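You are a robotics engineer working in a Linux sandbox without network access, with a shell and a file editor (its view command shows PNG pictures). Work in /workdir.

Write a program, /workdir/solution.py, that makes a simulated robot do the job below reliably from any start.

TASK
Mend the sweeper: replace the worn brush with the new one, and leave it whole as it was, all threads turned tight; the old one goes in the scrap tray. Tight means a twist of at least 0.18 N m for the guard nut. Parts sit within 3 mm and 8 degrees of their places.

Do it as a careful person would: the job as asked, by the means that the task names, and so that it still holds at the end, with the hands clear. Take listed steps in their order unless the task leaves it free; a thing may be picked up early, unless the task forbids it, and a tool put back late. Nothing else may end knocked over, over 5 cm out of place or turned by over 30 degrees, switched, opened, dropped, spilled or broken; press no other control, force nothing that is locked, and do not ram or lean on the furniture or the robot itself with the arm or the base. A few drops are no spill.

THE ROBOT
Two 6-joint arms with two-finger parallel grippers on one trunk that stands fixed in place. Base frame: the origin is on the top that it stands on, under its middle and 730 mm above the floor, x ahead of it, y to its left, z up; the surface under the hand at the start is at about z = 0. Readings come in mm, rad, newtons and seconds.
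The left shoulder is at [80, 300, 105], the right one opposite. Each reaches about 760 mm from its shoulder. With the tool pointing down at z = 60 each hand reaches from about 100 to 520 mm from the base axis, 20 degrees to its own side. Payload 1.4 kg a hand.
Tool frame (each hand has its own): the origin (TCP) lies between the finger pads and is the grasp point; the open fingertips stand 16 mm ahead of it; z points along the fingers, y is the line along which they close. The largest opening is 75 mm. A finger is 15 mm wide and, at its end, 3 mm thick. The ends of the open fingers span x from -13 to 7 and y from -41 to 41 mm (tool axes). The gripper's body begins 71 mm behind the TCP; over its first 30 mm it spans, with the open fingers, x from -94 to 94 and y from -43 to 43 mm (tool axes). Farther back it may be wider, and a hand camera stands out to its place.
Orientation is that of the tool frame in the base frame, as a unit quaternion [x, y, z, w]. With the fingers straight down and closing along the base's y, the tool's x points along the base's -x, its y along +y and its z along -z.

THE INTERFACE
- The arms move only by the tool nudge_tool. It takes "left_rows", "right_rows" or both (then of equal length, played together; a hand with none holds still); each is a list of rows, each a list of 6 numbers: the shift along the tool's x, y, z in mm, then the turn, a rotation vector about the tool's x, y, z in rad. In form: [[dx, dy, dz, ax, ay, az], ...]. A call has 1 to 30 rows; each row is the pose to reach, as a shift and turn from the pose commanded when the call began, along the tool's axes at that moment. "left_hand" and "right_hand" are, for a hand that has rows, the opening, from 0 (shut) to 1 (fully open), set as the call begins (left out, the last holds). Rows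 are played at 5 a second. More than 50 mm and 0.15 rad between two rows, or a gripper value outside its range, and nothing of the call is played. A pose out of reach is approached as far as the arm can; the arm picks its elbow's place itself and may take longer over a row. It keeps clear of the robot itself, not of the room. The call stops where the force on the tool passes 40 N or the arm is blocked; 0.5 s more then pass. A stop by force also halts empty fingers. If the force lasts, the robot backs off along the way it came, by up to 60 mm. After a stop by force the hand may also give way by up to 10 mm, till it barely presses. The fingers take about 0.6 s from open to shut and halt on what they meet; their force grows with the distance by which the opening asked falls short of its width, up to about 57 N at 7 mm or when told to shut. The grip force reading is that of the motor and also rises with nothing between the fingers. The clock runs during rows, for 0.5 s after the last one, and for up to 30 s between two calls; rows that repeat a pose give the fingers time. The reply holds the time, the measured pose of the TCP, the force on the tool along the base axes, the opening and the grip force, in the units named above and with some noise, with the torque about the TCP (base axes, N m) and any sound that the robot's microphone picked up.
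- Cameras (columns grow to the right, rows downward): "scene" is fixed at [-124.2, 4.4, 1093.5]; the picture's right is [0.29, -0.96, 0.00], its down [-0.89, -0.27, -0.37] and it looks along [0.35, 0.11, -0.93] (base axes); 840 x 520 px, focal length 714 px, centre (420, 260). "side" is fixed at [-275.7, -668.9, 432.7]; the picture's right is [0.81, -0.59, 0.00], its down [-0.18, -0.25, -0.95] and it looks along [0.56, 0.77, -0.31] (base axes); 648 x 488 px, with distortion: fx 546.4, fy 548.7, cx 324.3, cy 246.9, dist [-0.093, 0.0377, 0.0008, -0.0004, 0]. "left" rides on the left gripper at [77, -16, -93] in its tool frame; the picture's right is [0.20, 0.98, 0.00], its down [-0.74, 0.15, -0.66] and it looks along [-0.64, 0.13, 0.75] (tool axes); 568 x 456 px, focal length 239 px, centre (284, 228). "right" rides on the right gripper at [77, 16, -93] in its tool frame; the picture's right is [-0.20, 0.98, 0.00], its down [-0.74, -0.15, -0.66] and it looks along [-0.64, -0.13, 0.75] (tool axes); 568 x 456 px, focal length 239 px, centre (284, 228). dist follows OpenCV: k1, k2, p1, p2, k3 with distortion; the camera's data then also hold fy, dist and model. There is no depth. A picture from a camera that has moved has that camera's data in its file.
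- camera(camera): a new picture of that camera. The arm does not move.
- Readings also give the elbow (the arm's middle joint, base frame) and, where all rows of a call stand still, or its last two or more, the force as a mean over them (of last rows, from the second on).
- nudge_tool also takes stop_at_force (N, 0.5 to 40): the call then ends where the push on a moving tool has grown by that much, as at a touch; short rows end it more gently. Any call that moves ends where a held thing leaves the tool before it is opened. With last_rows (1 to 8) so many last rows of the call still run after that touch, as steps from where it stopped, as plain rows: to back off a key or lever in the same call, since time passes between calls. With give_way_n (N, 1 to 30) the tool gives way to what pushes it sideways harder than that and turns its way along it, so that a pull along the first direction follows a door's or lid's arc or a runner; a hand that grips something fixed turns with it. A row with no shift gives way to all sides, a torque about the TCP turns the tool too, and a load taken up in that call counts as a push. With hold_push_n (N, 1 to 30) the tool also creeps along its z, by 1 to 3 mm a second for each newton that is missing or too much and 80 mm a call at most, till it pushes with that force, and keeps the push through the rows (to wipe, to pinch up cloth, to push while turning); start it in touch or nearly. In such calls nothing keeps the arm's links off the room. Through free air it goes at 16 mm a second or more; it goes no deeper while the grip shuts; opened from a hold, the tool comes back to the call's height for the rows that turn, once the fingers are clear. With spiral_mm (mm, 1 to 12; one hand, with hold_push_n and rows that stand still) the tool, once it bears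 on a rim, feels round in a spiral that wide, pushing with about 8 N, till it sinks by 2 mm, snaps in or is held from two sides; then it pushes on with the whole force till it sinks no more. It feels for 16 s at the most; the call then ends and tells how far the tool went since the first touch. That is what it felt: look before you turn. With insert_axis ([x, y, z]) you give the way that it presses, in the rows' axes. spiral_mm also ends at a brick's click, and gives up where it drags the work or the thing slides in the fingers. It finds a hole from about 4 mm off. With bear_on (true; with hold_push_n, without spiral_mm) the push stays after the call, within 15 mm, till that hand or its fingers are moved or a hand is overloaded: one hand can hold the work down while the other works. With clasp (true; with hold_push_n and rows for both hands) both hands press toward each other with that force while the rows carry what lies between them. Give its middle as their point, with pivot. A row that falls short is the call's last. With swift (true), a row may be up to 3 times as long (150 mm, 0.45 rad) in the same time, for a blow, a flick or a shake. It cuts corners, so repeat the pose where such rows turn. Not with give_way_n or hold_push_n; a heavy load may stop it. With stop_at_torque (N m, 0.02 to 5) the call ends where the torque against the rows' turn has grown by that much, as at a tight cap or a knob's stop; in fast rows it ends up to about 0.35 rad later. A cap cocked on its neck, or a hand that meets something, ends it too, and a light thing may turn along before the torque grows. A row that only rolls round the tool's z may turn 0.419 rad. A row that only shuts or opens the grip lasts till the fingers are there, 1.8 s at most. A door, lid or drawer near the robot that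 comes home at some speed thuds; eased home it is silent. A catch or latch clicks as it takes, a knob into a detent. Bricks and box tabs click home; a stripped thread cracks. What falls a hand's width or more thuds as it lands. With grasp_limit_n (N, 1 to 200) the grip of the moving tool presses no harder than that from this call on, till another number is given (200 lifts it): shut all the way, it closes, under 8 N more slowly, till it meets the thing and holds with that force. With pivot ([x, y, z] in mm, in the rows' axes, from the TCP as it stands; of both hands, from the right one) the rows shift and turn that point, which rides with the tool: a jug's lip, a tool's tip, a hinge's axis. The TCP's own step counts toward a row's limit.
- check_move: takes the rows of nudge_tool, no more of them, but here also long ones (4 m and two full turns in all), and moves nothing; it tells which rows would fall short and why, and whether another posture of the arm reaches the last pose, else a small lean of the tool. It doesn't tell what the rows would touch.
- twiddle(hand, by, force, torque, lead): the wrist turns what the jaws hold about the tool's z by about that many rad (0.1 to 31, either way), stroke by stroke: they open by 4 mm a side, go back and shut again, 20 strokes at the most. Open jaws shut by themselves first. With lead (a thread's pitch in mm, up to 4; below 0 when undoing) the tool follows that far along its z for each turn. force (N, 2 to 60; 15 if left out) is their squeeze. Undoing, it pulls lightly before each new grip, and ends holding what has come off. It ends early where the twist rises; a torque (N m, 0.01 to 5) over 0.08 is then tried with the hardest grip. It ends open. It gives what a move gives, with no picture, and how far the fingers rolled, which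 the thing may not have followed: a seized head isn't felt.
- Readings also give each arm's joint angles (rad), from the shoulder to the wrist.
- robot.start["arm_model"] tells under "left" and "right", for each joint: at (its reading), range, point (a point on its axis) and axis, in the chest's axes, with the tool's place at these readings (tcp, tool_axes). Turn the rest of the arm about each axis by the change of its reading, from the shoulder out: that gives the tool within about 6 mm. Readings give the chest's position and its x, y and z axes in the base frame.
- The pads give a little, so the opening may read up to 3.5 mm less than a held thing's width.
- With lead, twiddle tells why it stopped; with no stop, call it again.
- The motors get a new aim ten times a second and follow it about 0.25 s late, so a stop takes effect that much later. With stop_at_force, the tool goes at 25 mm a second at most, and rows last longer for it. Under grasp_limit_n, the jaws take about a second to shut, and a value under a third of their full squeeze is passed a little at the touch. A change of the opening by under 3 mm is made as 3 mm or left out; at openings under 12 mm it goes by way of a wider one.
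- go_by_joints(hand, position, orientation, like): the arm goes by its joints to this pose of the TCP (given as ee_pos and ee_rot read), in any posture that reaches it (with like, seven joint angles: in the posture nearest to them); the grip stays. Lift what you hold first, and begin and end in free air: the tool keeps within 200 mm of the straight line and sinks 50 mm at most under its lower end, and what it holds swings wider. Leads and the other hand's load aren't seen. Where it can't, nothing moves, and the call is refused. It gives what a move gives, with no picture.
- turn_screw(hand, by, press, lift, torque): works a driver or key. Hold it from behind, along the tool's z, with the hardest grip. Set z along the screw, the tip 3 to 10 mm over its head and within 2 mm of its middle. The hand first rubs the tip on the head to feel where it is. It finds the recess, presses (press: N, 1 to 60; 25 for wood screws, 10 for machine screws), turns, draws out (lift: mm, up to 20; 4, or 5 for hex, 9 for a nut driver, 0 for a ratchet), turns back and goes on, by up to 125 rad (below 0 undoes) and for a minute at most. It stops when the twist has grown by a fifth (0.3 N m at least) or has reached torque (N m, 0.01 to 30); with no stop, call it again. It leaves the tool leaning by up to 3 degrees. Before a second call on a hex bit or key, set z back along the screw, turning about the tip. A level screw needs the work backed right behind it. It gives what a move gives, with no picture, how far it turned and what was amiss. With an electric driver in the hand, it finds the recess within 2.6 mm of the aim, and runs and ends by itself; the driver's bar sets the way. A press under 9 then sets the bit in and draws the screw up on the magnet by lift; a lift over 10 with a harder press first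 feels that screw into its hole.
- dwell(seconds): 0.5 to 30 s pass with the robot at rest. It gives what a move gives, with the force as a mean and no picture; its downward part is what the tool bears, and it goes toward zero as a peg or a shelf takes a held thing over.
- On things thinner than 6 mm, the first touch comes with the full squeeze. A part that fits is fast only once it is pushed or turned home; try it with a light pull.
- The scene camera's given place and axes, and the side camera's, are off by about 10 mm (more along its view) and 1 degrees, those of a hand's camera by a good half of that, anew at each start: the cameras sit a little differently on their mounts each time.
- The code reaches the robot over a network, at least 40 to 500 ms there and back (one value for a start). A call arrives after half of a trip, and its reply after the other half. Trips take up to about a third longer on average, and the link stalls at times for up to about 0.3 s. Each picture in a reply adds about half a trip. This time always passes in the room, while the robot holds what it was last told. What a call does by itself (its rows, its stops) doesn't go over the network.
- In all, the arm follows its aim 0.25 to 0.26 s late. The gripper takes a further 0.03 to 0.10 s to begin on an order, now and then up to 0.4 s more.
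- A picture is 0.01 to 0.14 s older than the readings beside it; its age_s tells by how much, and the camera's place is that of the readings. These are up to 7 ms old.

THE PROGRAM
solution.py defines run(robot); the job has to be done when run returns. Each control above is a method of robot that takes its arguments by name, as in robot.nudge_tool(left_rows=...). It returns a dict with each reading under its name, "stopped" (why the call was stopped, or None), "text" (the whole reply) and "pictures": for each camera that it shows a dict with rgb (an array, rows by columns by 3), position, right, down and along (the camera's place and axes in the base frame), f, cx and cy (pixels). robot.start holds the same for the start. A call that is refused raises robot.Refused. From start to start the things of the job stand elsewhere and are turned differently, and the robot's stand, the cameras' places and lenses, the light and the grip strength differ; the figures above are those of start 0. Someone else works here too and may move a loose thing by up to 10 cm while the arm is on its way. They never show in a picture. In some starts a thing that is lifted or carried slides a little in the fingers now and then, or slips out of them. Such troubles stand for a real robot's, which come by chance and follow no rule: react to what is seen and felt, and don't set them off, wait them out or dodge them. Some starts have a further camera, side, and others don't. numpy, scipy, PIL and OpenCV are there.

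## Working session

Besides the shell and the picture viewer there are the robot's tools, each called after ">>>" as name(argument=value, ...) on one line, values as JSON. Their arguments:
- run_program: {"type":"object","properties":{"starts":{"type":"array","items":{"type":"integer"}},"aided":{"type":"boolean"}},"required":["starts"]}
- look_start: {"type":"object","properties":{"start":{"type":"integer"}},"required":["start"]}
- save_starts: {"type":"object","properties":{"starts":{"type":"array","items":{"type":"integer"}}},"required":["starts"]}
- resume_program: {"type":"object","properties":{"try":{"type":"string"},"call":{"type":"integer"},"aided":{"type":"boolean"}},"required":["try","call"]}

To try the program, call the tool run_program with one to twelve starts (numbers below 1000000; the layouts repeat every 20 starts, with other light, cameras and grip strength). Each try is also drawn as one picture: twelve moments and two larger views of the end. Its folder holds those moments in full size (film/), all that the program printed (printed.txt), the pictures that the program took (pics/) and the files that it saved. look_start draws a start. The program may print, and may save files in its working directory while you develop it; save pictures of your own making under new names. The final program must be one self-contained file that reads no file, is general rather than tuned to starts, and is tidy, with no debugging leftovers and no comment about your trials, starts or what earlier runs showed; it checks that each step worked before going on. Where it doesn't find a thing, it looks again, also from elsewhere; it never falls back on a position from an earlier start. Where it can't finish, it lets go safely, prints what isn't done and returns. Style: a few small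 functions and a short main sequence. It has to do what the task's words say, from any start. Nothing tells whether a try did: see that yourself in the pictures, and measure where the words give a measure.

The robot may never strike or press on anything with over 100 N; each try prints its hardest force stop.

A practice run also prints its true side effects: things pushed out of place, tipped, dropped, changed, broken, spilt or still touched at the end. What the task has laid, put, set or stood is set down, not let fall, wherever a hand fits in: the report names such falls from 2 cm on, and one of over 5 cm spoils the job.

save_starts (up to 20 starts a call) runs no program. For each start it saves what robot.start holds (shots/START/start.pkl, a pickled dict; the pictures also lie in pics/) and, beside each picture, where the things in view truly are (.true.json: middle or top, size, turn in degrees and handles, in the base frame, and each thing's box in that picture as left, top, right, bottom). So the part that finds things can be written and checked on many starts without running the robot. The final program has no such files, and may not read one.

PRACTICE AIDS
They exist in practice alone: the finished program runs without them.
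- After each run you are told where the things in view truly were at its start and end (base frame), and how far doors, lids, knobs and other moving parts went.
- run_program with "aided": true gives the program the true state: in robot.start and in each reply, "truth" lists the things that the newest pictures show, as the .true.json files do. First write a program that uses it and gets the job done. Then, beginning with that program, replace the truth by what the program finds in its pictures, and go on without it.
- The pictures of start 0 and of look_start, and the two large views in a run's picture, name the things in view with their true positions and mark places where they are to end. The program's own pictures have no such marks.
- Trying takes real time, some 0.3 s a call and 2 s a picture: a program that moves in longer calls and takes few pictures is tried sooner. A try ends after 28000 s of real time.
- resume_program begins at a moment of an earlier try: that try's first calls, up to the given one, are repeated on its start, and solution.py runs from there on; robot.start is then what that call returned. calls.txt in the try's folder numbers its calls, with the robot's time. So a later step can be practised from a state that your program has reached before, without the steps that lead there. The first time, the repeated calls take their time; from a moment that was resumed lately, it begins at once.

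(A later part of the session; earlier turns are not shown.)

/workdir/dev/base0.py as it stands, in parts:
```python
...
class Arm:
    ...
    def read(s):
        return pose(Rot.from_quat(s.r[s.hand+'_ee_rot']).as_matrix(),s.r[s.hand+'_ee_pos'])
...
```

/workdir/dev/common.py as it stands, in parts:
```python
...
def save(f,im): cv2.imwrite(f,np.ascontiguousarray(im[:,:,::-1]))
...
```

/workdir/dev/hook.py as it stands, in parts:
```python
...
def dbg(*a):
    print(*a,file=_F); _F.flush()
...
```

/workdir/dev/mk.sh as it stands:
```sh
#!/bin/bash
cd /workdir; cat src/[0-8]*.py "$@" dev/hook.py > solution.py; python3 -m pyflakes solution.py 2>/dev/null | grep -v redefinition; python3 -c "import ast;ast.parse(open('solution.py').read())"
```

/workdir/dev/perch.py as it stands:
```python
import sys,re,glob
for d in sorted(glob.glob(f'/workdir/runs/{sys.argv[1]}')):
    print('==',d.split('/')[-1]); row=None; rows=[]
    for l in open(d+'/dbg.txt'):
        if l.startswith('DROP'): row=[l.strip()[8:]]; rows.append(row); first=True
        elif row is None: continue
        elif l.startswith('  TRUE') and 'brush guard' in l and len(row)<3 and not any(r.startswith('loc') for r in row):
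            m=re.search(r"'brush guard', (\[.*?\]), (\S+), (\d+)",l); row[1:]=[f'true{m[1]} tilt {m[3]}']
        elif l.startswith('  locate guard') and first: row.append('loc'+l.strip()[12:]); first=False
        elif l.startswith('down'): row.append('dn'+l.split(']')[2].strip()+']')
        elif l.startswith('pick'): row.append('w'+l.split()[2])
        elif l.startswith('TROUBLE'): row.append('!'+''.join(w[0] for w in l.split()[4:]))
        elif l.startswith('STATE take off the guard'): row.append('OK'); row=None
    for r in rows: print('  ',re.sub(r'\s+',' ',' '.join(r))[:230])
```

```bash
cd /workdir; python dev/perch.py '026*'; for s in 42 44; do grep -B14 -A3 "slipped out" runs/026_start$s/dbg.txt | cut -c1-170 | grep -v "look\|refit"; echo; done
```

```text
== 026_start40
   3.6 -1.0 23.1 true[322.0, 90.0, 87.0] tilt 22 loc [23.6 -0. 85.5] [ 0.2 21. 0.3] dn[ 2.9 -0.4 0.7] w57.1 dn[-0.8 0.2 0.3] w56.8 OK
   20.9 0.5 20.6 true[322.0, 88.0, 87.0] tilt 22 loc [22.9 -1.6 86.3] [ 0. 21.1 0. ] dn[ 2.2 -0.7 0.6] w57.1 dn[ 0.5 -0.2 -0.7] w57.1 OK
   5.7 -0.3 22.6 true[322.0, 89.0, 87.0] tilt 22 loc [23.1 -0.8 86. ] [-0.2 20.8 -0.4] dn[ 1.8 -1.1 0.8] w57.4 dn[-0.4 0.3 -0.3] w56.8 OK
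   3.9 0.7 24.5 true[305.0, 90.0, 92.0] tilt 34 loc [36.1 -0.7 61.8] [ 0.3 29.4 1.5] dn[-0. 0.8 0.3] w51.6 !wbtf dn[-0.2 0.1 1.7] w56.8 OK
   -19.1 0.4 24.3 true[278.0, 90.0, 87.0] tilt 22 loc [-21.3 -1. 85.8] [ -0. -22.2 -0. ] dn[-0.7 -1.3 0.6] w56.8 OK
   -3.6 0.6 19.6 true[276.0, 90.0, 87.0] tilt 21 loc [-22.5 -0.4 84.8] [ 0.2 -22.6 0.1] dn[-0.6 -0.7 1.7] w56.8 OK
== 026_start41
   15.8 0.8 24.3 true[420.0, -60.0, 87.0] tilt 23 loc [34.8 -2.1 73.9] [ 0.4 19.9 0.6] dn[1.1 0.3 1.3] w54.8 dn[-0.5 0.7 -0.4] w57.1 OK
   -4.0 1.0 22.0 true[376.0, -58.0, 86.0] tilt 20 loc [-21.2 1.1 82.5] [ -0.5 -24.5 -0.4] dn[-1.5 -0.8 -0.2] w56.8 OK
   -9.2 0.7 24.0 true[376.0, -61.0, 86.0] tilt 21 loc [-20.6 -1.4 82.4] [ -0.7 -24.5 -0.6] dn[-0.6 -0.8 1.] w56.8 OK
   2.0 0.5 22.5 true[401.0, -60.0, 77.0] tilt 0 loc [ 0.2 -0.7 76.4] [-0. -0. 0.1] dn[ 0.3 -0.1 1.3] w56.8 OK
   9.3 -0.3 21.5 true[423.0, -61.0, 87.0] tilt 22 loc [22.8 -1. 86.4] [ 0.2 21.1 0.3] dn[-0.7 -0.8 -0.3] w55.7 dn[-1.5 -0.1 0.9] w57.1 OK
   3.9 0.3 22.1 true[401.0, -60.0, 77.0] tilt 0 loc [ 1. -0.6 75.4] [-0. -0.6 -0.1] dn[-0.1 -0.8 -1.] w56.8 OK
== 026_start42
   2.4 -0.7 24.6 true[305.0, 40.0, 92.0] tilt 34 loc [ 5.6 0.3 90.4] [ 0.1 34.2 0.1] dn[2. 2.9 1.9] w49.5 !wbtf dn[ 0.9 0.6 -0.1] w57.2 dn[ 0.3 -0.9 -1.1] w57.0 OK
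   -3.8 1.0 23.1 true[295.0, 40.0, 92.0] tilt 34 loc [-5.4 0.4 90.9] [ 0.3 -33.4 0.1] dn[0. 0.4 1.3] w56.8 OK
   -7.0 -1.0 25.0 true[276.0, 39.0, 86.0] tilt 20 loc [-23.7 -0.1 84.4] [ 0.3 -23.6 0.2] dn[ 0.2 -0.5 2.8] w56.8 OK
   15.9 1.0 20.0 true[323.0, 41.0, 87.0] tilt 22 loc [24. 0.9 85. ] [ 0.2 21.3 0.4] dn[ 1.9 -1.8 0.7] w57.2 dn[-0.7 0.5 -1.1] w57.0 OK
   3.2 0.5 26.8 true[305.0, 40.0, 92.0] tilt 34 loc [ 32. -48.5 61.3] [-1.4 28.8 -2.3] !wwihb dn[ 1.9 -1.3 1.2] w56.5 dn[-0.6 1.1 0.5] w56.8 OK
   7.9 -0.0 24.7 true[323.0, 39.0, 87.0] tilt 22 loc [23.1 -1.7 86.1] [-0.1 21.1 -0.1] dn[ 1.5 -1.3 1.1] w57.2 dn[-0.6 -0.2 -1.5] w57.0 OK
== 026_start43
   4.0 1.2 26.1 true[407.0, 40.0, 92.0] tilt 33 loc [25.1 0.1 74.8] [ 0.1 31.2 -0.3] !nag dn[ 1. 0.9 -0.6] w55.8 dn[-0.5 -0.1 -1.2] w56.8 OK
   -3.4 -1.1 22.4 true[381.0, 38.0, 84.0] tilt 12 loc [-17. -2.5 81.4] [ 0.8 -13.9 11.4] dn[ 1.3 -1. 1.] w56.8 OK
   -12.1 0.7 23.1 true[377.0, 41.0, 87.0] tilt 21 loc [-17.6 0.9 80.7] [ 0.4 -26.4 0.3] dn[ 0.4 -0.4 2.4] w56.8 OK
   17.7 -0.3 26.7 true[420.0, 39.0, 87.0] tilt 23 loc [20.8 -0.9 86.7] [-0.1 21.9 -0.2] dn[-0.4 0.3 -0.4] w55.1 dn[ 0.7 0.1 -0.] w56.8 OK
   10.1 0.3 26.3 true[422.0, 39.0, 87.0] tilt 22 loc [22.2 -0.5 86.9] [ 0.1 21. 0.1] dn[ 0.2 0.3 -0.8] w55.8 dn[ 0.5 1. -0.6] w56.8 OK
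   2.0 0.9 26.6 true[422.0, 42.0, 87.0] tilt 22 loc [23.4 2.1 85.8] [-0. 20.7 -0.1] dn[ 1.6 1. -0.5] w55.4 dn[0.7 0.3 0.3] w56.8 OK
== 026_start44
   -17.0 1.2 21.0 true[375.0, -8.0, 86.0] tilt 20 loc [-20.5 1.4 81.7] [ -0.8 -23.9 -0.7] dn[ 0.6 -0.9 0.8] w56.8 OK
   -2.6 1.1 25.5 true[395.0, -10.0, 92.0] tilt 34 loc [-1.1 -0.2 87.9] [ -2.6 -34.5 -1.5] dn[-0.7 -0.5 1.4] w56.8 OK
   14.8 0.9 23.2 true[422.0, -9.0, 87.0] tilt 22 loc [22.4 0.8 86.9] [-0.1 21. -0.1] dn[1.3 0.9 0.] w55.7 dn[ 0.4 0.2 -1.] w57.1 OK
   4.8 -0.8 22.7 true[422.0, -10.0, 87.0] tilt 22 loc [24.3 -0.5 85.3] [-0. 20.7 -0. ] dn[ 1.3 0.4 -0.1] w55.7 dn[ 0.3 -0.4 -1.5] w57.1 OK
   3.1 0.6 22.8 true[423.0, -10.0, 87.0] tilt 22 loc [23.7 -0.8 85.8] [-0.1 20.8 -0.1] dn[ 0.9 -0.7 -0.1] w55.7 dn[ 0.8 0.9 -0.6] w57.1 OK
   10.6 -0.1 21.5 true[423.0, -8.0, 87.0] tilt 22 loc [25.6 1.7 84.3] [-0.2 20.5 -0.3] dn[ 1. -0.1 -0.7] w55.4 dn[ 1.3 -0.4 1.5] w56.8 OK
== 026_start46
   -14.5 0.8 22.5 true[378.0, -109.0, 87.0] tilt 22 loc [-15.8 0.8 81. ] [ -1.1 -26.4 -0.7] dn[0.9 1.1 1.] w56.8 OK
   10.5 -1.0 25.5 true[422.0, -111.0, 87.0] tilt 22 loc [39.6 -4.2 72.4] [ 0.5 18.8 0.9] dn[ 0.3 -1.3 0.6] w54.9 dn[-0.5 -1.7 -0.9] w57.2 OK
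   -3.3 -0.5 23.6 true[376.0, -109.0, 87.0] tilt 21 loc [-18. -0.2 80.9] [ -0.7 -25.6 -0.5] dn[0.3 0.7 2.6] w56.8 OK
   10.8 0.3 23.5 true[423.0, -109.0, 87.0] tilt 22 loc [41.7 -2.9 70.7] [ 0.6 18.5 1.1] dn[ 0.5 -0.8 0.6] w54.9 dn[0.1 0.9 0.2] w57.0 OK
   2.4 -0.2 20.4 true[414.0, -111.0, 87.0] tilt 19 loc [14.4 -1.5 86.9] [ 0.6 19.1 -7.8] dn[ 0.4 0.8 -1.1] w56.2 dn[1.8 0.2 2.3] w56.8 OK
   4.3 -0.8 25.3 true[423.0, -113.0, 87.0] tilt 22 loc [42.9 -7.4 70.4] [ 0.6 18.5 1.1] dn[ 0.4 -0. 1.1] w54.9 dn[-0.9 -1.1 -0.3] w57.0 OK
  [480] {'camera': 'left'}
  locate guard [-64.8  -0.6  76.5] [-0.1 -0.   0.1]
  [481] {'left_hand': 1.0, 'left_rows': '11x[0.53, 0.29, -0.23, -0.0, -0.01, -0.0]'} t=984.5 p=[231.2, 35.0, 107.3] F=[0.5, -1.3, -0.4] M=[-0.02, -0.03, -0.02] w=75.0 g=0
  [482] {'left_rows': '15x[4.22, -0.33, 13.87, 0.0, -0.0, -0.0]'} t=988.3 p=[231.0, 35.3, 94.6] F=[0.2, 0.1, 0.2] M=[-0.01, -0.01, -0.01] w=75.0 g=0.0 left joints allow a
down guard [ 0.4 -0.7 -0.1] [0.2 0.2 0.2] [-0.7  0.3 -0. ] [[[-28.5, -5.9, 78.9], [-27.7, 4.5, 73.3], [-25.4, 5.7, 73.6]], [[-102.6, -5.8, 79.0], [-103.4, 4.7, 73.5], [-1
  [483] {'left_hand': 0.66, 'left_rows': '4x[-0.0, 0.0, 0.0, -0.0, -0.0, -0.0]'} t=990.1 p=[231.0, 35.3, 94.6] F=[0.1, -0.3, 0.8] M=[0.01, -0.01, 0.0] w=57.0 g=58.7 left 
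pick guard 57.0 58.7 [ 0.4 -0.7 -0.1] [0.1 0.1 0.2]
  [484] {'camera': 'left'}
held 223 0.96 [-0.1 -0.3  0.1] [-0.2 -0.1  0.1]
  [485] {'stop_at_force': 14, 'left_rows': '6x[-6.12, -0.19, -21.62, 0.0, 0.0, 0.0]'} t=992.8 p=[229.8, 36.7, 111.8] F=[-0.7, 0.2, -1.0] M=[-0.01, -0.02, -0.03] w=47.0 g=
  TRUE [('brush guard', [234.0, 42.0, 77.0], -90.0, 0)]
TROUBLE 485 the guard slipped out
  [486] {'left_rows': '2x[-4.6, 0.24, -16.3, -0.0, 0.0, 0.0]'} t=994.0 p=[229.0, 37.3, 125.3] F=[-0.8, 0.9, -1.1] M=[0.01, 0.03, -0.01] w=50.0 g=0.0 left joints allow a t
  [487] {'left_hand': 1.0, 'left_rows': '6x[67.26, -42.57, -67.84, -0.14, -0.01, -0.5]'} t=996.0 p=[181.6, 113.3, 175.7] F=[0.6, 0.1, 0.2] M=[0.01, 0.02, -0.03] w=75.0 g=
  [488] {'camera': 'left'}

  settle [-1.4 -0.1  2.3] [ 0.1 -0.1  0.2] [0. 0. 0.] [0. 0. 0.]
  [337] {'camera': 'right'}
  locate guard [-64.9  -1.   76.5] [0.1 0.  0.3]
  [338] {'right_hand': 1.0, 'right_rows': '11x[-1.02, 1.96, -0.31, -0.0, -0.0, -0.0]'} t=738.4 p=[334.5, -4.5, 107.4] F=[-0.1, 0.1, 1.1] M=[0.03, 0.0, -0.02] w=75.0 g=0.0
  [339] {'right_rows': '15x[5.64, 0.57, 13.35, -0.0, -0.0, 0.0]'} t=742.2 p=[335.1, -0.8, 95.6] F=[0.4, 0.2, 1.1] M=[-0.02, 0.05, 0.01] w=75.0 g=0.1 right joints allow a 
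down guard [-3.3 -0.4  1.3] [ 0.3 -0.5 -0.3] [ 0.2  3.5 -0.1] [[[-101.6, 8.1, 79.8], [-102.3, -1.7, 73.2], [-104.6, -2.9, 73.3]], [[-27.5, 8.7, 80.3], [-26.6, -1.1, 73.7]
  [340] {'right_hand': 0.66, 'right_rows': '4x[0.0, 0.0, -0.0, 0.0, -0.0, -0.0]'} t=744.0 p=[334.8, -1.2, 95.4] F=[-0.1, 0.7, 0.2] M=[0.06, 0.01, -0.01] w=56.8 g=57.3 rig
pick guard 56.8 57.3 [-2.9 -0.   1.3] [ 0.2 -0.4 -0.2]
  [341] {'camera': 'right'}
held 216 0.93 [-0.  -3.2  0.5] [-0.4  0.3 -0.2]
  [342] {'stop_at_force': 14, 'right_rows': '6x[-11.64, -1.04, -19.35, 0.0, -0.01, -0.0]'} t=746.7 p=[333.7, -1.6, 114.5] F=[0.3, 0.6, 0.5] M=[-0.02, 0.02, 0.04] w=50.1 g
TROUBLE 342 the guard slipped out
  [343] {'right_rows': '2x[-6.04, -0.62, -14.23, 0.0, 0.0, -0.0]'} t=747.9 p=[333.7, -2.2, 128.6] F=[-0.5, -0.2, -0.3] M=[0.01, 0.03, 0.0] w=50.1 g=0.0 right joints allow
  [344] {'right_hand': 1.0, 'right_rows': '10x[37.74, 76.52, -69.04, 0.23, 0.12, 0.79]'} t=750.7 p=[261.4, -66.6, 174.5] F=[1.8, 0.1, -0.1] M=[0.02, -0.01, 0.02] w=75.0 g
  [345] {'camera': 'right'}
```

```bash
cd /workdir; rm -rf src_v9; cp -r src src_v9; cat runs/021_start209/printed.txt; wc -l runs/021_start209/calls.txt; ls runs/021_start209/pics | grep png | sed 's/.png//' | tr '\n' ' '
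```

```text
Trouble: the new brush didn't stay where it was put
Trouble: the new brush didn't stay where it was put
Trouble: the right arm can't reach [402.  31. 106.]
The sweeper is mended.
545 runs/021_start209/calls.txt
000_left 000_right 000_scene 000_side 001_left 003_left 004_right 007_right 008_scene 010_left 011_left 014_left 017_left 019_left 022_left 078_left 085_left 090_right 093_right 095_right 097_right 146_right 153_right 157_left 162_left 166_left 171_left 178_left 181_left 184_left 188_left 192_left 198_left 201_left 207_left 212_right 215_right 218_right 222_right 227_right 233_right 239_right 242_right 246_right 250_right 254_right 259_right 262_right 264_right 268_right 270_right 274_right 277_right 279_right 283_right 287_right 291_right 293_right 296_right 300_right 302_right 304_right 309_right 311_right 313_right 315_right 317_right 321_right 324_right 327_right 329_right 331_right 333_right 337_right 339_right 344_right 347_left 351_left 355_left 359_left 361_left 366_left 368_left 372_left 376_right 380_right 384_right 389_right 391_right 393_right 397_right 399_right 403_right 405_right 407_right 409_right 411_right 488_right 491_left 495_left 499_left 503_left 506_left 508_left 512_left 514_left 518_left 520_left 522_left 524_left 526_left 600_left 
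```

```bash
cd /workdir; python3 -c "
from PIL import Image,ImageDraw
ns=[227,233,242,246,250,254,259,262,268,274,277,279,287,291,296,300,304,309,317,321,327,331,339,344]
W=Image.new('RGB',(320*6,257*4))
for i,n in enumerate(ns):
    m=Image.open(f'runs/021_start209/pics/{n}_right.png').resize((320,257)); ImageDraw.Draw(m).text((4,4),str(n),fill='yellow'); W.paste(m,(320*(i%6),257*(i//6)))
W.save('/tmp/m.png')"
```

```text
(no output)
```

View /tmp/m.png

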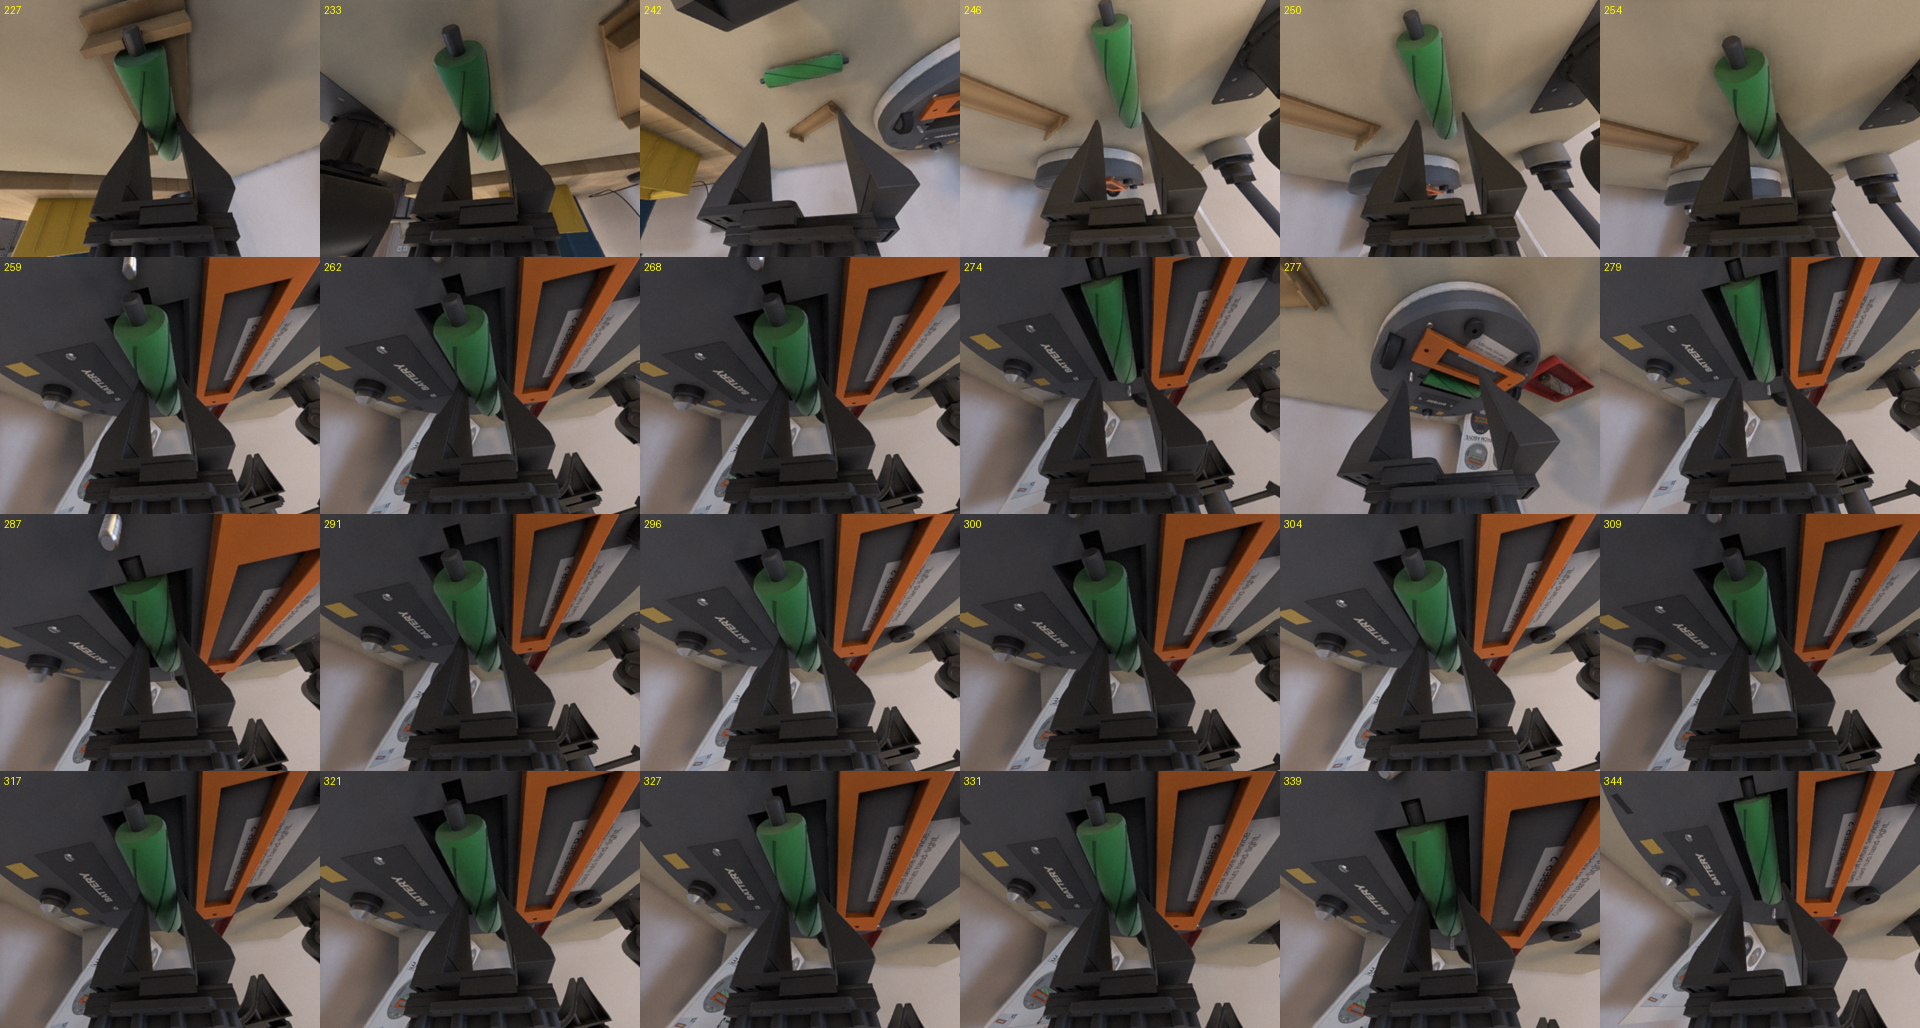

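```bash
cd /workdir; cat > /tmp/conf.py <<'E'
import re,glob,numpy as np,sys
rows=[]
for f in sorted(glob.glob('/workdir/runs/0*/dbg.txt')):
    n=int(f.split('/')[-2][:3])
    if n<12: continue
    L=open(f).read().split('\n')
    for i,l in enumerate(L):
        if l.startswith('seat home new brush'):
            nxt=[m for m in L[i+1:i+16]]
            loc=[m for m in nxt if m.startswith('  locate new brush')]
            ref=[m for m in nxt if m.startswith('  refit new brush')]
            if not loc: continue
            v=[float(x) for x in re.findall(r'-?\d+\.\d*',loc[0])] 
            h=[float(x) for x in re.findall(r'-?\d+\.\d*',l)][:6]
            tr=any('TROUBLE' in m and "stay" in m for m in L[i:i+30])
            rows.append((f.split('/')[-2],h,v,ref[0].split()[3:6],tr))
for r in rows:
    if not r[2] or np.hypot(*r[2][:2])>2 or abs(r[2][2]-66.7)>1.2 or r[4]: print(r)
V=np.array([r[2] for r in rows if r[2]]); print(len(V),V.mean(0).round(2),V.std(0).round(2),V.min(0),V.max(0))
E
python /tmp/conf.py
```

```text
('015_start76', [-0.0, -1.2, 0.7, -0.4, -0.1, 0.1], [-0.5, -2.1, 68.3, -1.3, -0.0, -0.0], ['True', '123', '0.75'], False)
('020_start166', [0.1, -1.7, -0.5, -0.4, -0.6, -0.1], [-0.1, -2.1, 66.5, 0.0, -0.0, 0.0], ['True', '83', '0.75'], False)
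66 [ 3.800e-01 -6.100e-01  6.643e+01 -2.100e-01  0.000e+00  2.000e-02] [0.33 0.55 0.34 0.23 0.   0.22] [-0.5 -2.1 66.  -1.3 -0.  -0.4] [ 1.2  0.3 68.3  0.  -0.   0.4]
```

```bash
cd /workdir; dev/mk.sh
```

```text
(no output)
```

>>> run_program(starts=[209,229,249,223,235,224,226,221], aided=true)

```text
start 209: the program ran to its end; ended at 1272 s after 529 calls; force stops 0; side effects: none; picture: runs/027_start209/film.png
truly, at the start (base frame, mm): brush middle [401.0, -297.0, 25.0], turned -57.0 degrees; brush guard middle [400.0, 40.0, 77.0], turned -90.0 degrees; guard nut middle [400.0, 137.0, 87.0], turned -90.0 degrees; guard nut middle [400.0, -57.0, 87.0], turned -90.0 degrees; worn brush middle [400.0, 40.0, 67.0], turned -90.0 degrees; scrap tray top [310.0, 360.0, 4.0], turned -90.0 degrees; brush holder middle [401.0, -298.0, 13.0], turned 33.0 degrees; left drive wheel middle [368.0, 182.0, 67.0], turned to -0.0 degrees (shut 0.0, open 360.0); scrap tray middle [310.0, 360.0, 15.0], turned -90.0 degrees; right drive wheel middle [368.0, -102.0, 67.0], turned to -0.0 degrees (shut 0.0, open 360.0); service leaflet middle [603.0, 405.0, 133.0], turned -88.0 degrees; upturned sweeper middle [400.0, 40.0, 49.0], turned -90.0 degrees
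truly, at the end (base frame, mm): brush middle [402.0, 40.0, 66.0], turned -90.0 degrees; brush guard middle [401.0, 39.0, 76.0], turned -90.0 degrees; guard nut middle [401.0, 137.0, 87.0], turned -128.0 degrees; guard nut middle [402.0, -57.0, 87.0], turned -121.0 degrees; worn brush middle [309.0, 362.0, 21.0], turned -90.0 degrees; scrap tray top [310.0, 360.0, 4.0], turned -90.0 degrees; scrap tray middle [310.0, 360.0, 15.0], turned -90.0 degrees; left drive wheel middle [369.0, 182.0, 67.0], turned to 0.0 degrees (shut 0.0, open 360.0); brush holder middle [400.0, -298.0, 13.0], turned 33.0 degrees; right drive wheel middle [370.0, -102.0, 67.0], turned to 0.0 degrees (shut 0.0, open 360.0); service leaflet middle [603.0, 405.0, 133.0], turned -88.0 degrees; upturned sweeper middle [402.0, 40.0, 49.0], turned -90.0 degrees; cube bin middle [310.0, -770.0, 93.0], turned -90.0 degrees
truly, parts that move: left drive wheel turns from 0 (shut) to 360 (open) degrees: -0 at the start, -0 to -0 on the way, 0 at the end; right drive wheel turns from 0 (shut) to 360 (open) degrees: -0 at the start, -0 to -0 on the way, 0 at the end
Trouble: the guard slipped out
Trouble: the new brush slipped out
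The sweeper is mended.

start 229: the program ran to its end; ended at 1265 s after 489 calls; force stops 0; side effects: none; picture: runs/027_start229/film.png
truly, at the start (base frame, mm): brush middle [401.0, -297.0, 25.0], turned -57.0 degrees; brush guard middle [400.0, 40.0, 77.0], turned -90.0 degrees; guard nut middle [400.0, 137.0, 87.0], turned -90.0 degrees; guard nut middle [400.0, -57.0, 87.0], turned -90.0 degrees; worn brush middle [400.0, 40.0, 67.0], turned -90.0 degrees; scrap tray top [310.0, 360.0, 4.0], turned -90.0 degrees; brush holder middle [401.0, -298.0, 13.0], turned 33.0 degrees; left drive wheel middle [368.0, 182.0, 67.0], turned to -0.0 degrees (shut 0.0, open 360.0); scrap tray middle [310.0, 360.0, 15.0], turned -90.0 degrees; right drive wheel middle [368.0, -102.0, 67.0], turned to -0.0 degrees (shut 0.0, open 360.0); service leaflet middle [603.0, 405.0, 133.0], turned -88.0 degrees; upturned sweeper middle [400.0, 40.0, 49.0], turned -90.0 degrees
truly, at the end (base frame, mm): brush middle [402.0, 40.0, 66.0], turned -90.0 degrees; brush guard middle [400.0, 39.0, 76.0], turned -90.0 degrees; guard nut middle [401.0, 137.0, 87.0], turned -119.0 degrees; guard nut middle [401.0, -57.0, 87.0], turned -117.0 degrees; worn brush middle [307.0, 362.0, 21.0], turned -90.0 degrees; scrap tray top [310.0, 360.0, 4.0], turned -90.0 degrees; scrap tray middle [310.0, 360.0, 15.0], turned -90.0 degrees; brush holder middle [400.0, -298.0, 13.0], turned 32.0 degrees; left drive wheel middle [369.0, 182.0, 67.0], turned to -0.0 degrees (shut 0.0, open 360.0); right drive wheel middle [369.0, -102.0, 67.0], turned to -0.0 degrees (shut 0.0, open 360.0); service leaflet middle [603.0, 405.0, 133.0], turned -88.0 degrees; upturned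 sweeper middle [401.0, 40.0, 49.0], turned -90.0 degrees; cube bin middle [310.0, -770.0, 93.0], turned -90.0 degrees
truly, parts that move: left drive wheel turns from 0 (shut) to 360 (open) degrees: -0 at the start, -0 to -0 on the way, -0 at the end; right drive wheel turns from 0 (shut) to 360 (open) degrees: -0 at the start, -0 to -0 on the way, -0 at the end
Trouble: the new brush needs another grip
Trouble: the new brush didn't stay where it was put
The sweeper is mended.

start 249: the program ran to its end; ended at 1219 s after 493 calls; force stops 0; side effects: none; picture: runs/027_start249/film.png
truly, at the start (base frame, mm): brush middle [401.0, -297.0, 25.0], turned -57.0 degrees; brush guard middle [400.0, 40.0, 77.0], turned -90.0 degrees; guard nut middle [400.0, 137.0, 87.0], turned -90.0 degrees; guard nut middle [400.0, -57.0, 87.0], turned -90.0 degrees; worn brush middle [400.0, 40.0, 67.0], turned -90.0 degrees; scrap tray top [310.0, 360.0, 4.0], turned -90.0 degrees; brush holder middle [401.0, -298.0, 13.0], turned 33.0 degrees; left drive wheel middle [368.0, 182.0, 67.0], turned to -0.0 degrees (shut 0.0, open 360.0); scrap tray middle [310.0, 360.0, 15.0], turned -90.0 degrees; right drive wheel middle [368.0, -102.0, 67.0], turned to -0.0 degrees (shut 0.0, open 360.0); service leaflet middle [603.0, 405.0, 133.0], turned -88.0 degrees; upturned sweeper middle [400.0, 40.0, 49.0], turned -90.0 degrees
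truly, at the end (base frame, mm): brush middle [402.0, 40.0, 66.0], turned -90.0 degrees; brush guard middle [400.0, 39.0, 76.0], turned -90.0 degrees; guard nut middle [401.0, 137.0, 87.0], turned -114.0 degrees; guard nut middle [402.0, -57.0, 87.0], turned -113.0 degrees; worn brush middle [311.0, 360.0, 21.0], turned -90.0 degrees; scrap tray top [310.0, 360.0, 4.0], turned -90.0 degrees; scrap tray middle [310.0, 360.0, 15.0], turned -90.0 degrees; left drive wheel middle [369.0, 182.0, 67.0], turned to -0.0 degrees (shut 0.0, open 360.0); brush holder middle [401.0, -297.0, 13.0], turned 33.0 degrees; right drive wheel middle [370.0, -102.0, 67.0], turned to -0.0 degrees (shut 0.0, open 360.0); service leaflet middle [603.0, 405.0, 133.0], turned -88.0 degrees; upturned sweeper middle [401.0, 40.0, 49.0], turned -90.0 degrees; cube bin middle [310.0, -770.0, 93.0], turned -90.0 degrees
truly, parts that move: left drive wheel turns from 0 (shut) to 360 (open) degrees: -0 at the start, -0 to -0 on the way, -0 at the end; right drive wheel turns from 0 (shut) to 360 (open) degrees: -0 at the start, -0 to -0 on the way, -0 at the end
The sweeper is mended.

start 223: the program ran to its end; ended at 1027 s after 461 calls; force stops 0; side effects: none; picture: runs/027_start223/film.png
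truly, at the start (base frame, mm): brush middle [309.0, -282.0, 25.0], turned -72.0 degrees; brush guard middle [400.0, 40.0, 77.0], turned -90.0 degrees; guard nut middle [400.0, 137.0, 87.0], turned -90.0 degrees; guard nut middle [400.0, -57.0, 87.0], turned -90.0 degrees; worn brush middle [400.0, 40.0, 67.0], turned -90.0 degrees; scrap tray top [310.0, 360.0, 4.0], turned -90.0 degrees; left drive wheel middle [368.0, 182.0, 67.0], turned to -0.0 degrees (shut 0.0, open 360.0); brush holder middle [308.0, -282.0, 13.0], turned 18.0 degrees; scrap tray middle [310.0, 360.0, 15.0], turned -90.0 degrees; right drive wheel middle [368.0, -102.0, 67.0], turned to -0.0 degrees (shut 0.0, open 360.0); service leaflet middle [616.0, 410.0, 133.0], turned -89.0 degrees; upturned sweeper middle [400.0, 40.0, 49.0], turned -90.0 degrees
truly, at the end (base frame, mm): brush middle [400.0, 40.0, 66.0], turned -90.0 degrees; brush guard middle [400.0, 39.0, 76.0], turned -90.0 degrees; guard nut middle [401.0, 137.0, 87.0], turned -122.0 degrees; guard nut middle [400.0, -57.0, 87.0], turned -72.0 degrees; worn brush middle [300.0, 362.0, 21.0], turned -90.0 degrees; scrap tray top [310.0, 360.0, 4.0], turned -90.0 degrees; scrap tray middle [310.0, 360.0, 15.0], turned -90.0 degrees; brush holder middle [307.0, -282.0, 13.0], turned 18.0 degrees; left drive wheel middle [369.0, 182.0, 67.0], turned to 0.0 degrees (shut 0.0, open 360.0); right drive wheel middle [368.0, -102.0, 67.0], turned to 0.0 degrees (shut 0.0, open 360.0); upturned sweeper middle [400.0, 40.0, 49.0], turned -90.0 degrees; service leaflet middle [616.0, 410.0, 133.0], turned -89.0 degrees; cube bin middle [310.0, -770.0, 93.0], turned -90.0 degrees
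truly, parts that move: left drive wheel turns from 0 (shut) to 360 (open) degrees: -0 at the start, -0 to -0 on the way, 0 at the end; right drive wheel turns from 0 (shut) to 360 (open) degrees: -0 at the start, -0 to -0 on the way, 0 at the end
The sweeper is mended.

start 235: the program ran to its end; ended at 1142 s after 481 calls; force stops 0; side effects: none; picture: runs/027_start235/film.png
truly, at the start (base frame, mm): brush middle [333.0, -289.0, 25.0], turned -103.0 degrees; brush guard middle [400.0, 40.0, 77.0], turned -90.0 degrees; guard nut middle [400.0, 137.0, 87.0], turned -90.0 degrees; guard nut middle [400.0, -57.0, 87.0], turned -90.0 degrees; worn brush middle [400.0, 40.0, 67.0], turned -90.0 degrees; scrap tray top [310.0, 360.0, 4.0], turned -90.0 degrees; left drive wheel middle [368.0, 182.0, 67.0], turned to -0.0 degrees (shut 0.0, open 360.0); brush holder middle [332.0, -289.0, 13.0], turned -13.0 degrees; scrap tray middle [310.0, 360.0, 15.0], turned -90.0 degrees; right drive wheel middle [368.0, -102.0, 67.0], turned to -0.0 degrees (shut 0.0, open 360.0); service leaflet middle [585.0, 413.0, 133.0], turned -89.0 degrees; upturned sweeper middle [400.0, 40.0, 49.0], turned -90.0 degrees
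truly, at the end (base frame, mm): brush middle [401.0, 41.0, 66.0], turned -90.0 degrees; brush guard middle [400.0, 39.0, 76.0], turned -90.0 degrees; guard nut middle [400.0, 137.0, 87.0], turned -114.0 degrees; guard nut middle [400.0, -57.0, 87.0], turned -102.0 degrees; worn brush middle [311.0, 365.0, 21.0], turned -90.0 degrees; scrap tray middle [310.0, 360.0, 15.0], turned -90.0 degrees; brush holder middle [330.0, -289.0, 13.0], turned -14.0 degrees; left drive wheel middle [368.0, 182.0, 67.0], turned to 0.0 degrees (shut 0.0, open 360.0); right drive wheel middle [369.0, -102.0, 67.0], turned to 0.0 degrees (shut 0.0, open 360.0); service leaflet middle [585.0, 413.0, 133.0], turned -89.0 degrees; upturned sweeper middle [400.0, 40.0, 49.0], turned -90.0 degrees; cube bin middle [310.0, -770.0, 93.0], turned -90.0 degrees
truly, parts that move: left drive wheel turns from 0 (shut) to 360 (open) degrees: -0 at the start, -0 to -0 on the way, 0 at the end; right drive wheel turns from 0 (shut) to 360 (open) degrees: -0 at the start, -0 to -0 on the way, 0 at the end
Trouble: the new brush slipped out
The sweeper is mended.

start 224: the program ran to its end; ended at 1089 s after 464 calls; force stops 0; side effects: none; picture: runs/027_start224/film.png
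truly, at the start (base frame, mm): brush middle [257.0, -288.0, 25.0], turned -80.0 degrees; brush guard middle [400.0, -10.0, 77.0], turned -90.0 degrees; guard nut middle [400.0, 87.0, 87.0], turned -90.0 degrees; guard nut middle [400.0, -107.0, 87.0], turned -90.0 degrees; worn brush middle [400.0, -10.0, 67.0], turned -90.0 degrees; scrap tray top [310.0, 310.0, 4.0], turned -90.0 degrees; scrap tray middle [310.0, 310.0, 15.0], turned -90.0 degrees; right drive wheel middle [368.0, -152.0, 67.0], turned to -0.0 degrees (shut 0.0, open 360.0); left drive wheel middle [368.0, 132.0, 67.0], turned to -0.0 degrees (shut 0.0, open 360.0); brush holder middle [256.0, -288.0, 13.0], turned 10.0 degrees; service leaflet middle [624.0, 357.0, 133.0], turned -91.0 degrees; upturned sweeper middle [400.0, -10.0, 49.0], turned -90.0 degrees
truly, at the end (base frame, mm): brush middle [400.0, -10.0, 66.0], turned -90.0 degrees; brush guard middle [400.0, -11.0, 76.0], turned -90.0 degrees; guard nut middle [400.0, 87.0, 87.0], turned -112.0 degrees; guard nut middle [400.0, -107.0, 87.0], turned -108.0 degrees; worn brush middle [313.0, 312.0, 21.0], turned -90.0 degrees; scrap tray top [310.0, 310.0, 4.0], turned -90.0 degrees; brush holder middle [258.0, -288.0, 13.0], turned 10.0 degrees; scrap tray middle [310.0, 310.0, 15.0], turned -90.0 degrees; right drive wheel middle [368.0, -152.0, 67.0], turned to -0.0 degrees (shut 0.0, open 360.0); left drive wheel middle [368.0, 132.0, 67.0], turned to -0.0 degrees (shut 0.0, open 360.0); service leaflet middle [624.0, 357.0, 133.0], turned -91.0 degrees; upturned sweeper middle [400.0, -10.0, 49.0], turned -90.0 degrees
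truly, parts that move: right drive wheel turns from 0 (shut) to 360 (open) degrees: -0 at the start, -0 to -0 on the way, -0 at the end; left drive wheel turns from 0 (shut) to 360 (open) degrees: -0 at the start, -0 to -0 on the way, -0 at the end
The sweeper is mended.

start 226: the program ran to its end; ended at 1174 s after 463 calls; force stops 0; side effects: none; picture: runs/027_start226/film.png
truly, at the start (base frame, mm): brush middle [358.0, -401.0, 25.0], turned -120.0 degrees; brush guard middle [400.0, -110.0, 77.0], turned -90.0 degrees; guard nut middle [400.0, -13.0, 87.0], turned -90.0 degrees; guard nut middle [400.0, -207.0, 87.0], turned -90.0 degrees; worn brush middle [400.0, -110.0, 67.0], turned -90.0 degrees; scrap tray top [310.0, 210.0, 4.0], turned -90.0 degrees; right drive wheel middle [368.0, -252.0, 67.0], turned to -0.0 degrees (shut 0.0, open 360.0); scrap tray middle [310.0, 210.0, 15.0], turned -90.0 degrees; brush holder middle [358.0, -401.0, 13.0], turned -30.0 degrees; service leaflet middle [592.0, 256.0, 133.0], turned -89.0 degrees; upturned sweeper middle [400.0, -110.0, 49.0], turned -90.0 degrees; left drive wheel middle [368.0, 32.0, 67.0], turned to -0.0 degrees (shut 0.0, open 360.0)
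truly, at the end (base frame, mm): brush middle [401.0, -110.0, 66.0], turned -90.0 degrees; brush guard middle [400.0, -110.0, 76.0], turned -90.0 degrees; guard nut middle [400.0, -13.0, 87.0], turned -94.0 degrees; guard nut middle [400.0, -207.0, 87.0], turned -116.0 degrees; worn brush middle [314.0, 210.0, 21.0], turned -89.0 degrees; scrap tray top [310.0, 210.0, 4.0], turned -90.0 degrees; scrap tray middle [310.0, 210.0, 15.0], turned -90.0 degrees; brush holder middle [357.0, -400.0, 13.0], turned -29.0 degrees; right drive wheel middle [368.0, -252.0, 67.0], turned to -0.0 degrees (shut 0.0, open 360.0); upturned sweeper middle [400.0, -110.0, 49.0], turned -90.0 degrees; left drive wheel middle [368.0, 32.0, 67.0], turned to -0.0 degrees (shut 0.0, open 360.0); service leaflet middle [592.0, 256.0, 133.0], turned -89.0 degrees
truly, parts that move: right drive wheel turns from 0 (shut) to 360 (open) degrees: -0 at the start, -0 to -0 on the way, -0 at the end; left drive wheel turns from 0 (shut) to 360 (open) degrees: -0 at the start, -0 to -0 on the way, -0 at the end
The sweeper is mended.

start 221: the program ran to its end; ended at 1108 s after 481 calls; force stops 0; side effects: none; picture: runs/027_start221/film.png
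truly, at the start (base frame, mm): brush middle [382.0, -344.0, 25.0], turned -96.0 degrees; brush guard middle [400.0, -60.0, 77.0], turned -90.0 degrees; guard nut middle [400.0, 37.0, 87.0], turned -90.0 degrees; guard nut middle [400.0, -157.0, 87.0], turned -90.0 degrees; worn brush middle [400.0, -60.0, 67.0], turned -90.0 degrees; scrap tray top [310.0, 260.0, 4.0], turned -90.0 degrees; right drive wheel middle [368.0, -202.0, 67.0], turned to -0.0 degrees (shut 0.0, open 360.0); brush holder middle [382.0, -344.0, 13.0], turned -6.0 degrees; scrap tray middle [310.0, 260.0, 15.0], turned -90.0 degrees; service leaflet middle [590.0, 309.0, 133.0], turned -91.0 degrees; left drive wheel middle [368.0, 82.0, 67.0], turned to -0.0 degrees (shut 0.0, open 360.0); upturned sweeper middle [400.0, -60.0, 49.0], turned -90.0 degrees
truly, at the end (base frame, mm): brush middle [401.0, -59.0, 66.0], turned -90.0 degrees; brush guard middle [400.0, -60.0, 77.0], turned -90.0 degrees; guard nut middle [400.0, 38.0, 87.0], turned -51.0 degrees; guard nut middle [401.0, -156.0, 87.0], turned -128.0 degrees; worn brush middle [316.0, 261.0, 21.0], turned -91.0 degrees; scrap tray top [310.0, 260.0, 4.0], turned -90.0 degrees; scrap tray middle [310.0, 260.0, 15.0], turned -90.0 degrees; brush holder middle [383.0, -344.0, 13.0], turned -6.0 degrees; right drive wheel middle [369.0, -201.0, 67.0], turned to -0.0 degrees (shut 0.0, open 360.0); left drive wheel middle [368.0, 83.0, 67.0], turned to -0.0 degrees (shut 0.0, open 360.0); service leaflet middle [590.0, 309.0, 133.0], turned -91.0 degrees; upturned sweeper middle [401.0, -59.0, 49.0], turned -90.0 degrees
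truly, parts that move: right drive wheel turns from 0 (shut) to 360 (open) degrees: -0 at the start, -0 to -0 on the way, -0 at the end; left drive wheel turns from 0 (shut) to 360 (open) degrees: -0 at the start, -0 to -0 on the way, -0 at the end
Trouble: the guard slipped out
The sweeper is mended.
```

```bash
cd /workdir; for s in 229 249; do echo == $s; sed -n '/STATE put the worn/,/STATE put in the new/p' runs/027_start$s/dbg.txt | grep "TRUE \|locate\|TROUBLE\|^grip\|^held\|^pick\|^set\|SLID\|^seat\|^hover" | cut -c1-150 | sed 's/np.float64//'; done
```

```text
== 229
  locate new brush [  18.2 -340.9    4.3] [-4.2 -1.3 28.4]
grip new brush [((0.44), 'r', '[-0.  -4.7 10.4] [-122.   122.    10.7]')]
  locate new brush [  -2.9 -339.5   21.8] [-4.2 -0.5 33. ]
  locate new brush [  -4.9 -337.9   23.1] [-1.7  0.3 33.5]
TROUBLE 182 the new brush needs another grip
grip new brush [((0.41), 'r', '[ 0.   5.5 10.4] [119.3 119.3 -15.7]')]
  locate new brush [  -4.6 -337.7   22.7] [-0.6  0.6 32.5]
  locate new brush [  -3.5 -339.1   22. ] [ 0.3  0.9 32.5]
pick new brush 32.2 57.5 [-1.3 -0.2 -1.5] [-0.  -0.3 -0. ]
held 83 0.7 [-0.1  2.  -1.7] [ 0.1  0.  -0.2]
  TRUE [('brush', [398.0, -298.0, 56.0], -57.0, 10)]
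grip new brush [((0.97), 'r', '[-0.  -6.2 10.2] [-116.4  116.4   20.5]')]
grip new brush [((0.97), 'r', '[-0.  -6.2 10.2] [-116.4  116.4   20.5]')]
grip new brush [((0.98), 'r', '[-0.  -6.2 10.2] [-116.4  116.4   20.5]')]
grip new brush [((0.98), 'r', '[-0.  -6.2 10.2] [-116.4  116.4   20.5]')]
grip new brush [((0.98), 'r', '[-0.  -6.2 10.2] [-116.4  116.4   20.5]')]
grip new brush [((0.98), 'r', '[-0.  -6.2 10.2] [-116.4  116.4   20.5]')]
  TRUE [('brush', [396.0, -298.0, 131.0], -57.0, 11)]
  TRUE [('brush', [222.0, -289.0, 137.0], -91.0, 5)]
  TRUE [('brush', [225.0, -289.0, 34.0], -91.0, 8)]
  SLID
  TRUE [('brush', [223.0, -289.0, 32.0], -92.0, 9)]
  TRUE [('brush', [225.0, -289.0, 18.0], -92.0, 8)]
set new brush [ 0.5 -1.  -4.1] [-0.2 -0.   0. ]
  locate new brush [-179.6 -333.8   11.7] [-0.4  0.  -1.5]
TROUBLE 206 the new brush didn't stay where it was put
  locate new brush [-173.5 -333.9    8.2] [-1.5  0.  -1.7]
grip new brush [((0.98), 'r', '[-0.  -6.2 10.2] [-116.4  116.4   20.5]')]
  locate new brush [-179.8 -330.4   10.9] [-1.   0.  -1.2]
  locate new brush [-180.2 -329.3   11. ] [-1.   0.  -0.9]
pick new brush 32.6 57.3 [ 0.7 -0.5  0. ] [0.  0.2 0.1]
held 93 0.8 [-0.   1.1  1.2] [0.4 0.  0. ]
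  TRUE [('brush', [223.0, -289.0, 50.0], -91.0, 12)]
  TRUE [('brush', [220.0, -289.0, 134.0], -92.0, 10)]
  TRUE [('brush', [403.0, 36.0, 130.0], -90.0, 13)]
  TRUE [('brush', [402.0, 36.0, 90.0], -90.0, 14)]
  SLID
  TRUE [('brush', [400.0, 40.0, 92.0], -90.0, 13)]
hover new brush [-0.4 -2.  25.7] [-0.4  0.3 -0. ]
  TRUE [('brush', [400.0, 43.0, 91.0], -90.0, 13)]
hover new brush [-0.   1.3 25.2] [0.  0.1 0.2]
hover new brush [-0.6 -0.3 26.7] [-0.1  0.2  0.2]
  TRUE [('brush', [401.0, 41.0, 86.0], -90.0, 13)]
  TRUE [('brush', [400.0, 41.0, 83.0], -90.0, 12)]
seat down 5 [0. 0. 0.] new brush [ 0.2 -1.2 17. ] [-0.1 -0.  -0. ] [ 0.9  0.7 -0.7]
  TRUE [('brush', [401.0, 40.0, 66.0], -90.0, 12)]
seat home new brush [ 0.6 -1.4  0.5] [-0.  -0.4 -0.2] [0.7 0.6 2.2]
  locate new brush [ 1.  -1.  66.7] [-0.1  0.  -0.3]
== 249
  locate new brush [  14.7 -337.3   17.2] [-2.1 -0.7 30.3]
grip new brush [((0.41), 'r', '[ 0.   5.5 10.4] [119.3 119.3 -15.7]')]
  locate new brush [   0.7 -338.6   24.6] [ 0.5  0.1 32.4]
  locate new brush [   0.5 -337.8   25.2] [ 0.6  0.2 32.7]
  locate new brush [   0.6 -337.4   24.6] [ 0.4  0.1 32.7]
pick new brush 32.3 57.9 [-0.6 -0.3 -1.9] [ 0.  -0.1 -0.2]
held 90 0.76 [-0.1  0.8 -1.9] [-0.  -0.1 -0.1]
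  TRUE [('brush', [399.0, -297.0, 58.0], -57.0, 9)]
grip new brush [((0.96), 'r', '[-0.  -6.2 10.2] [-116.4  116.4   20.5]')]
grip new brush [((0.97), 'r', '[-0.  -6.2 10.2] [-116.4  116.4   20.5]')]
grip new brush [((0.98), 'r', '[-0.  -6.2 10.2] [-116.4  116.4   20.5]')]
grip new brush [((0.98), 'r', '[-0.  -6.2 10.2] [-116.4  116.4   20.5]')]
grip new brush [((0.98), 'r', '[-0.  -6.2 10.2] [-116.4  116.4   20.5]')]
grip new brush [((0.98), 'r', '[-0.  -6.2 10.2] [-116.4  116.4   20.5]')]
  TRUE [('brush', [398.0, -298.0, 132.0], -57.0, 10)]
  TRUE [('brush', [220.0, -290.0, 135.0], -91.0, 5)]
  TRUE [('brush', [218.0, -291.0, 31.0], -91.0, 8)]
  TRUE [('brush', [221.0, -292.0, 17.0], -91.0, 8)]
set new brush [ 1.9 -1.   0.1] [-0.1  0.   0.2]
  locate new brush [-180.6 -332.6   16.3] [ 0.5 -0.  -1.2]
grip new brush [((0.97), 'r', '[-0.  -6.2 10.2] [-116.4  116.4   20.5]')]
  locate new brush [-179.6 -331.    16. ] [-0.4  0.  -1.2]
  locate new brush [-179.9 -330.9   16.2] [-0.3  0.  -1.2]
  TRUE [('brush', [224.0, -292.0, 17.0], -91.0, 12)]
pick new brush 32.3 57.6 [ 0.1 -2.2 -0.5] [0.3 0.2 0.1]
held 91 0.78 [-0.   0.2  0. ] [0.1 0.3 0.3]
  TRUE [('brush', [223.0, -292.0, 52.0], -91.0, 12)]
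  TRUE [('brush', [223.0, -292.0, 128.0], -91.0, 12)]
  TRUE [('brush', [403.0, 32.0, 127.0], -90.0, 12)]
  TRUE [('brush', [403.0, 33.0, 88.0], -90.0, 13)]
  TRUE [('brush', [399.0, 41.0, 91.0], -90.0, 12)]
hover new brush [-0.6 -0.1 24.3] [-0.6  0.1  0.1]
hover new brush [ 0.6 -0.5 24.3] [-0.3  0.1  0. ]
hover new brush [-0.  -1.  25.9] [-0.2  0.4 -0.1]
  TRUE [('brush', [402.0, 41.0, 86.0], -90.0, 12)]
seat down 5 [0. 0. 0.] new brush [-0.2 -0.9 18.9] [-0.   0.   0.2] [-2.  -1.4 -1.2]
  TRUE [('brush', [401.0, 40.0, 68.0], -90.0, 11)]
seat home new brush [ 0.6 -0.9  0.7] [ 0.1 -0.5 -0. ] [-1.4 -1.6 -0.6]
  TRUE [('brush', [401.0, 41.0, 71.0], -90.0, 11)]
  TRUE [('brush', [401.0, 41.0, 66.0], -90.0, 11)]
  locate new brush [ 0.7 -0.8 66.2] [-0.2  0.  -0.1]
```

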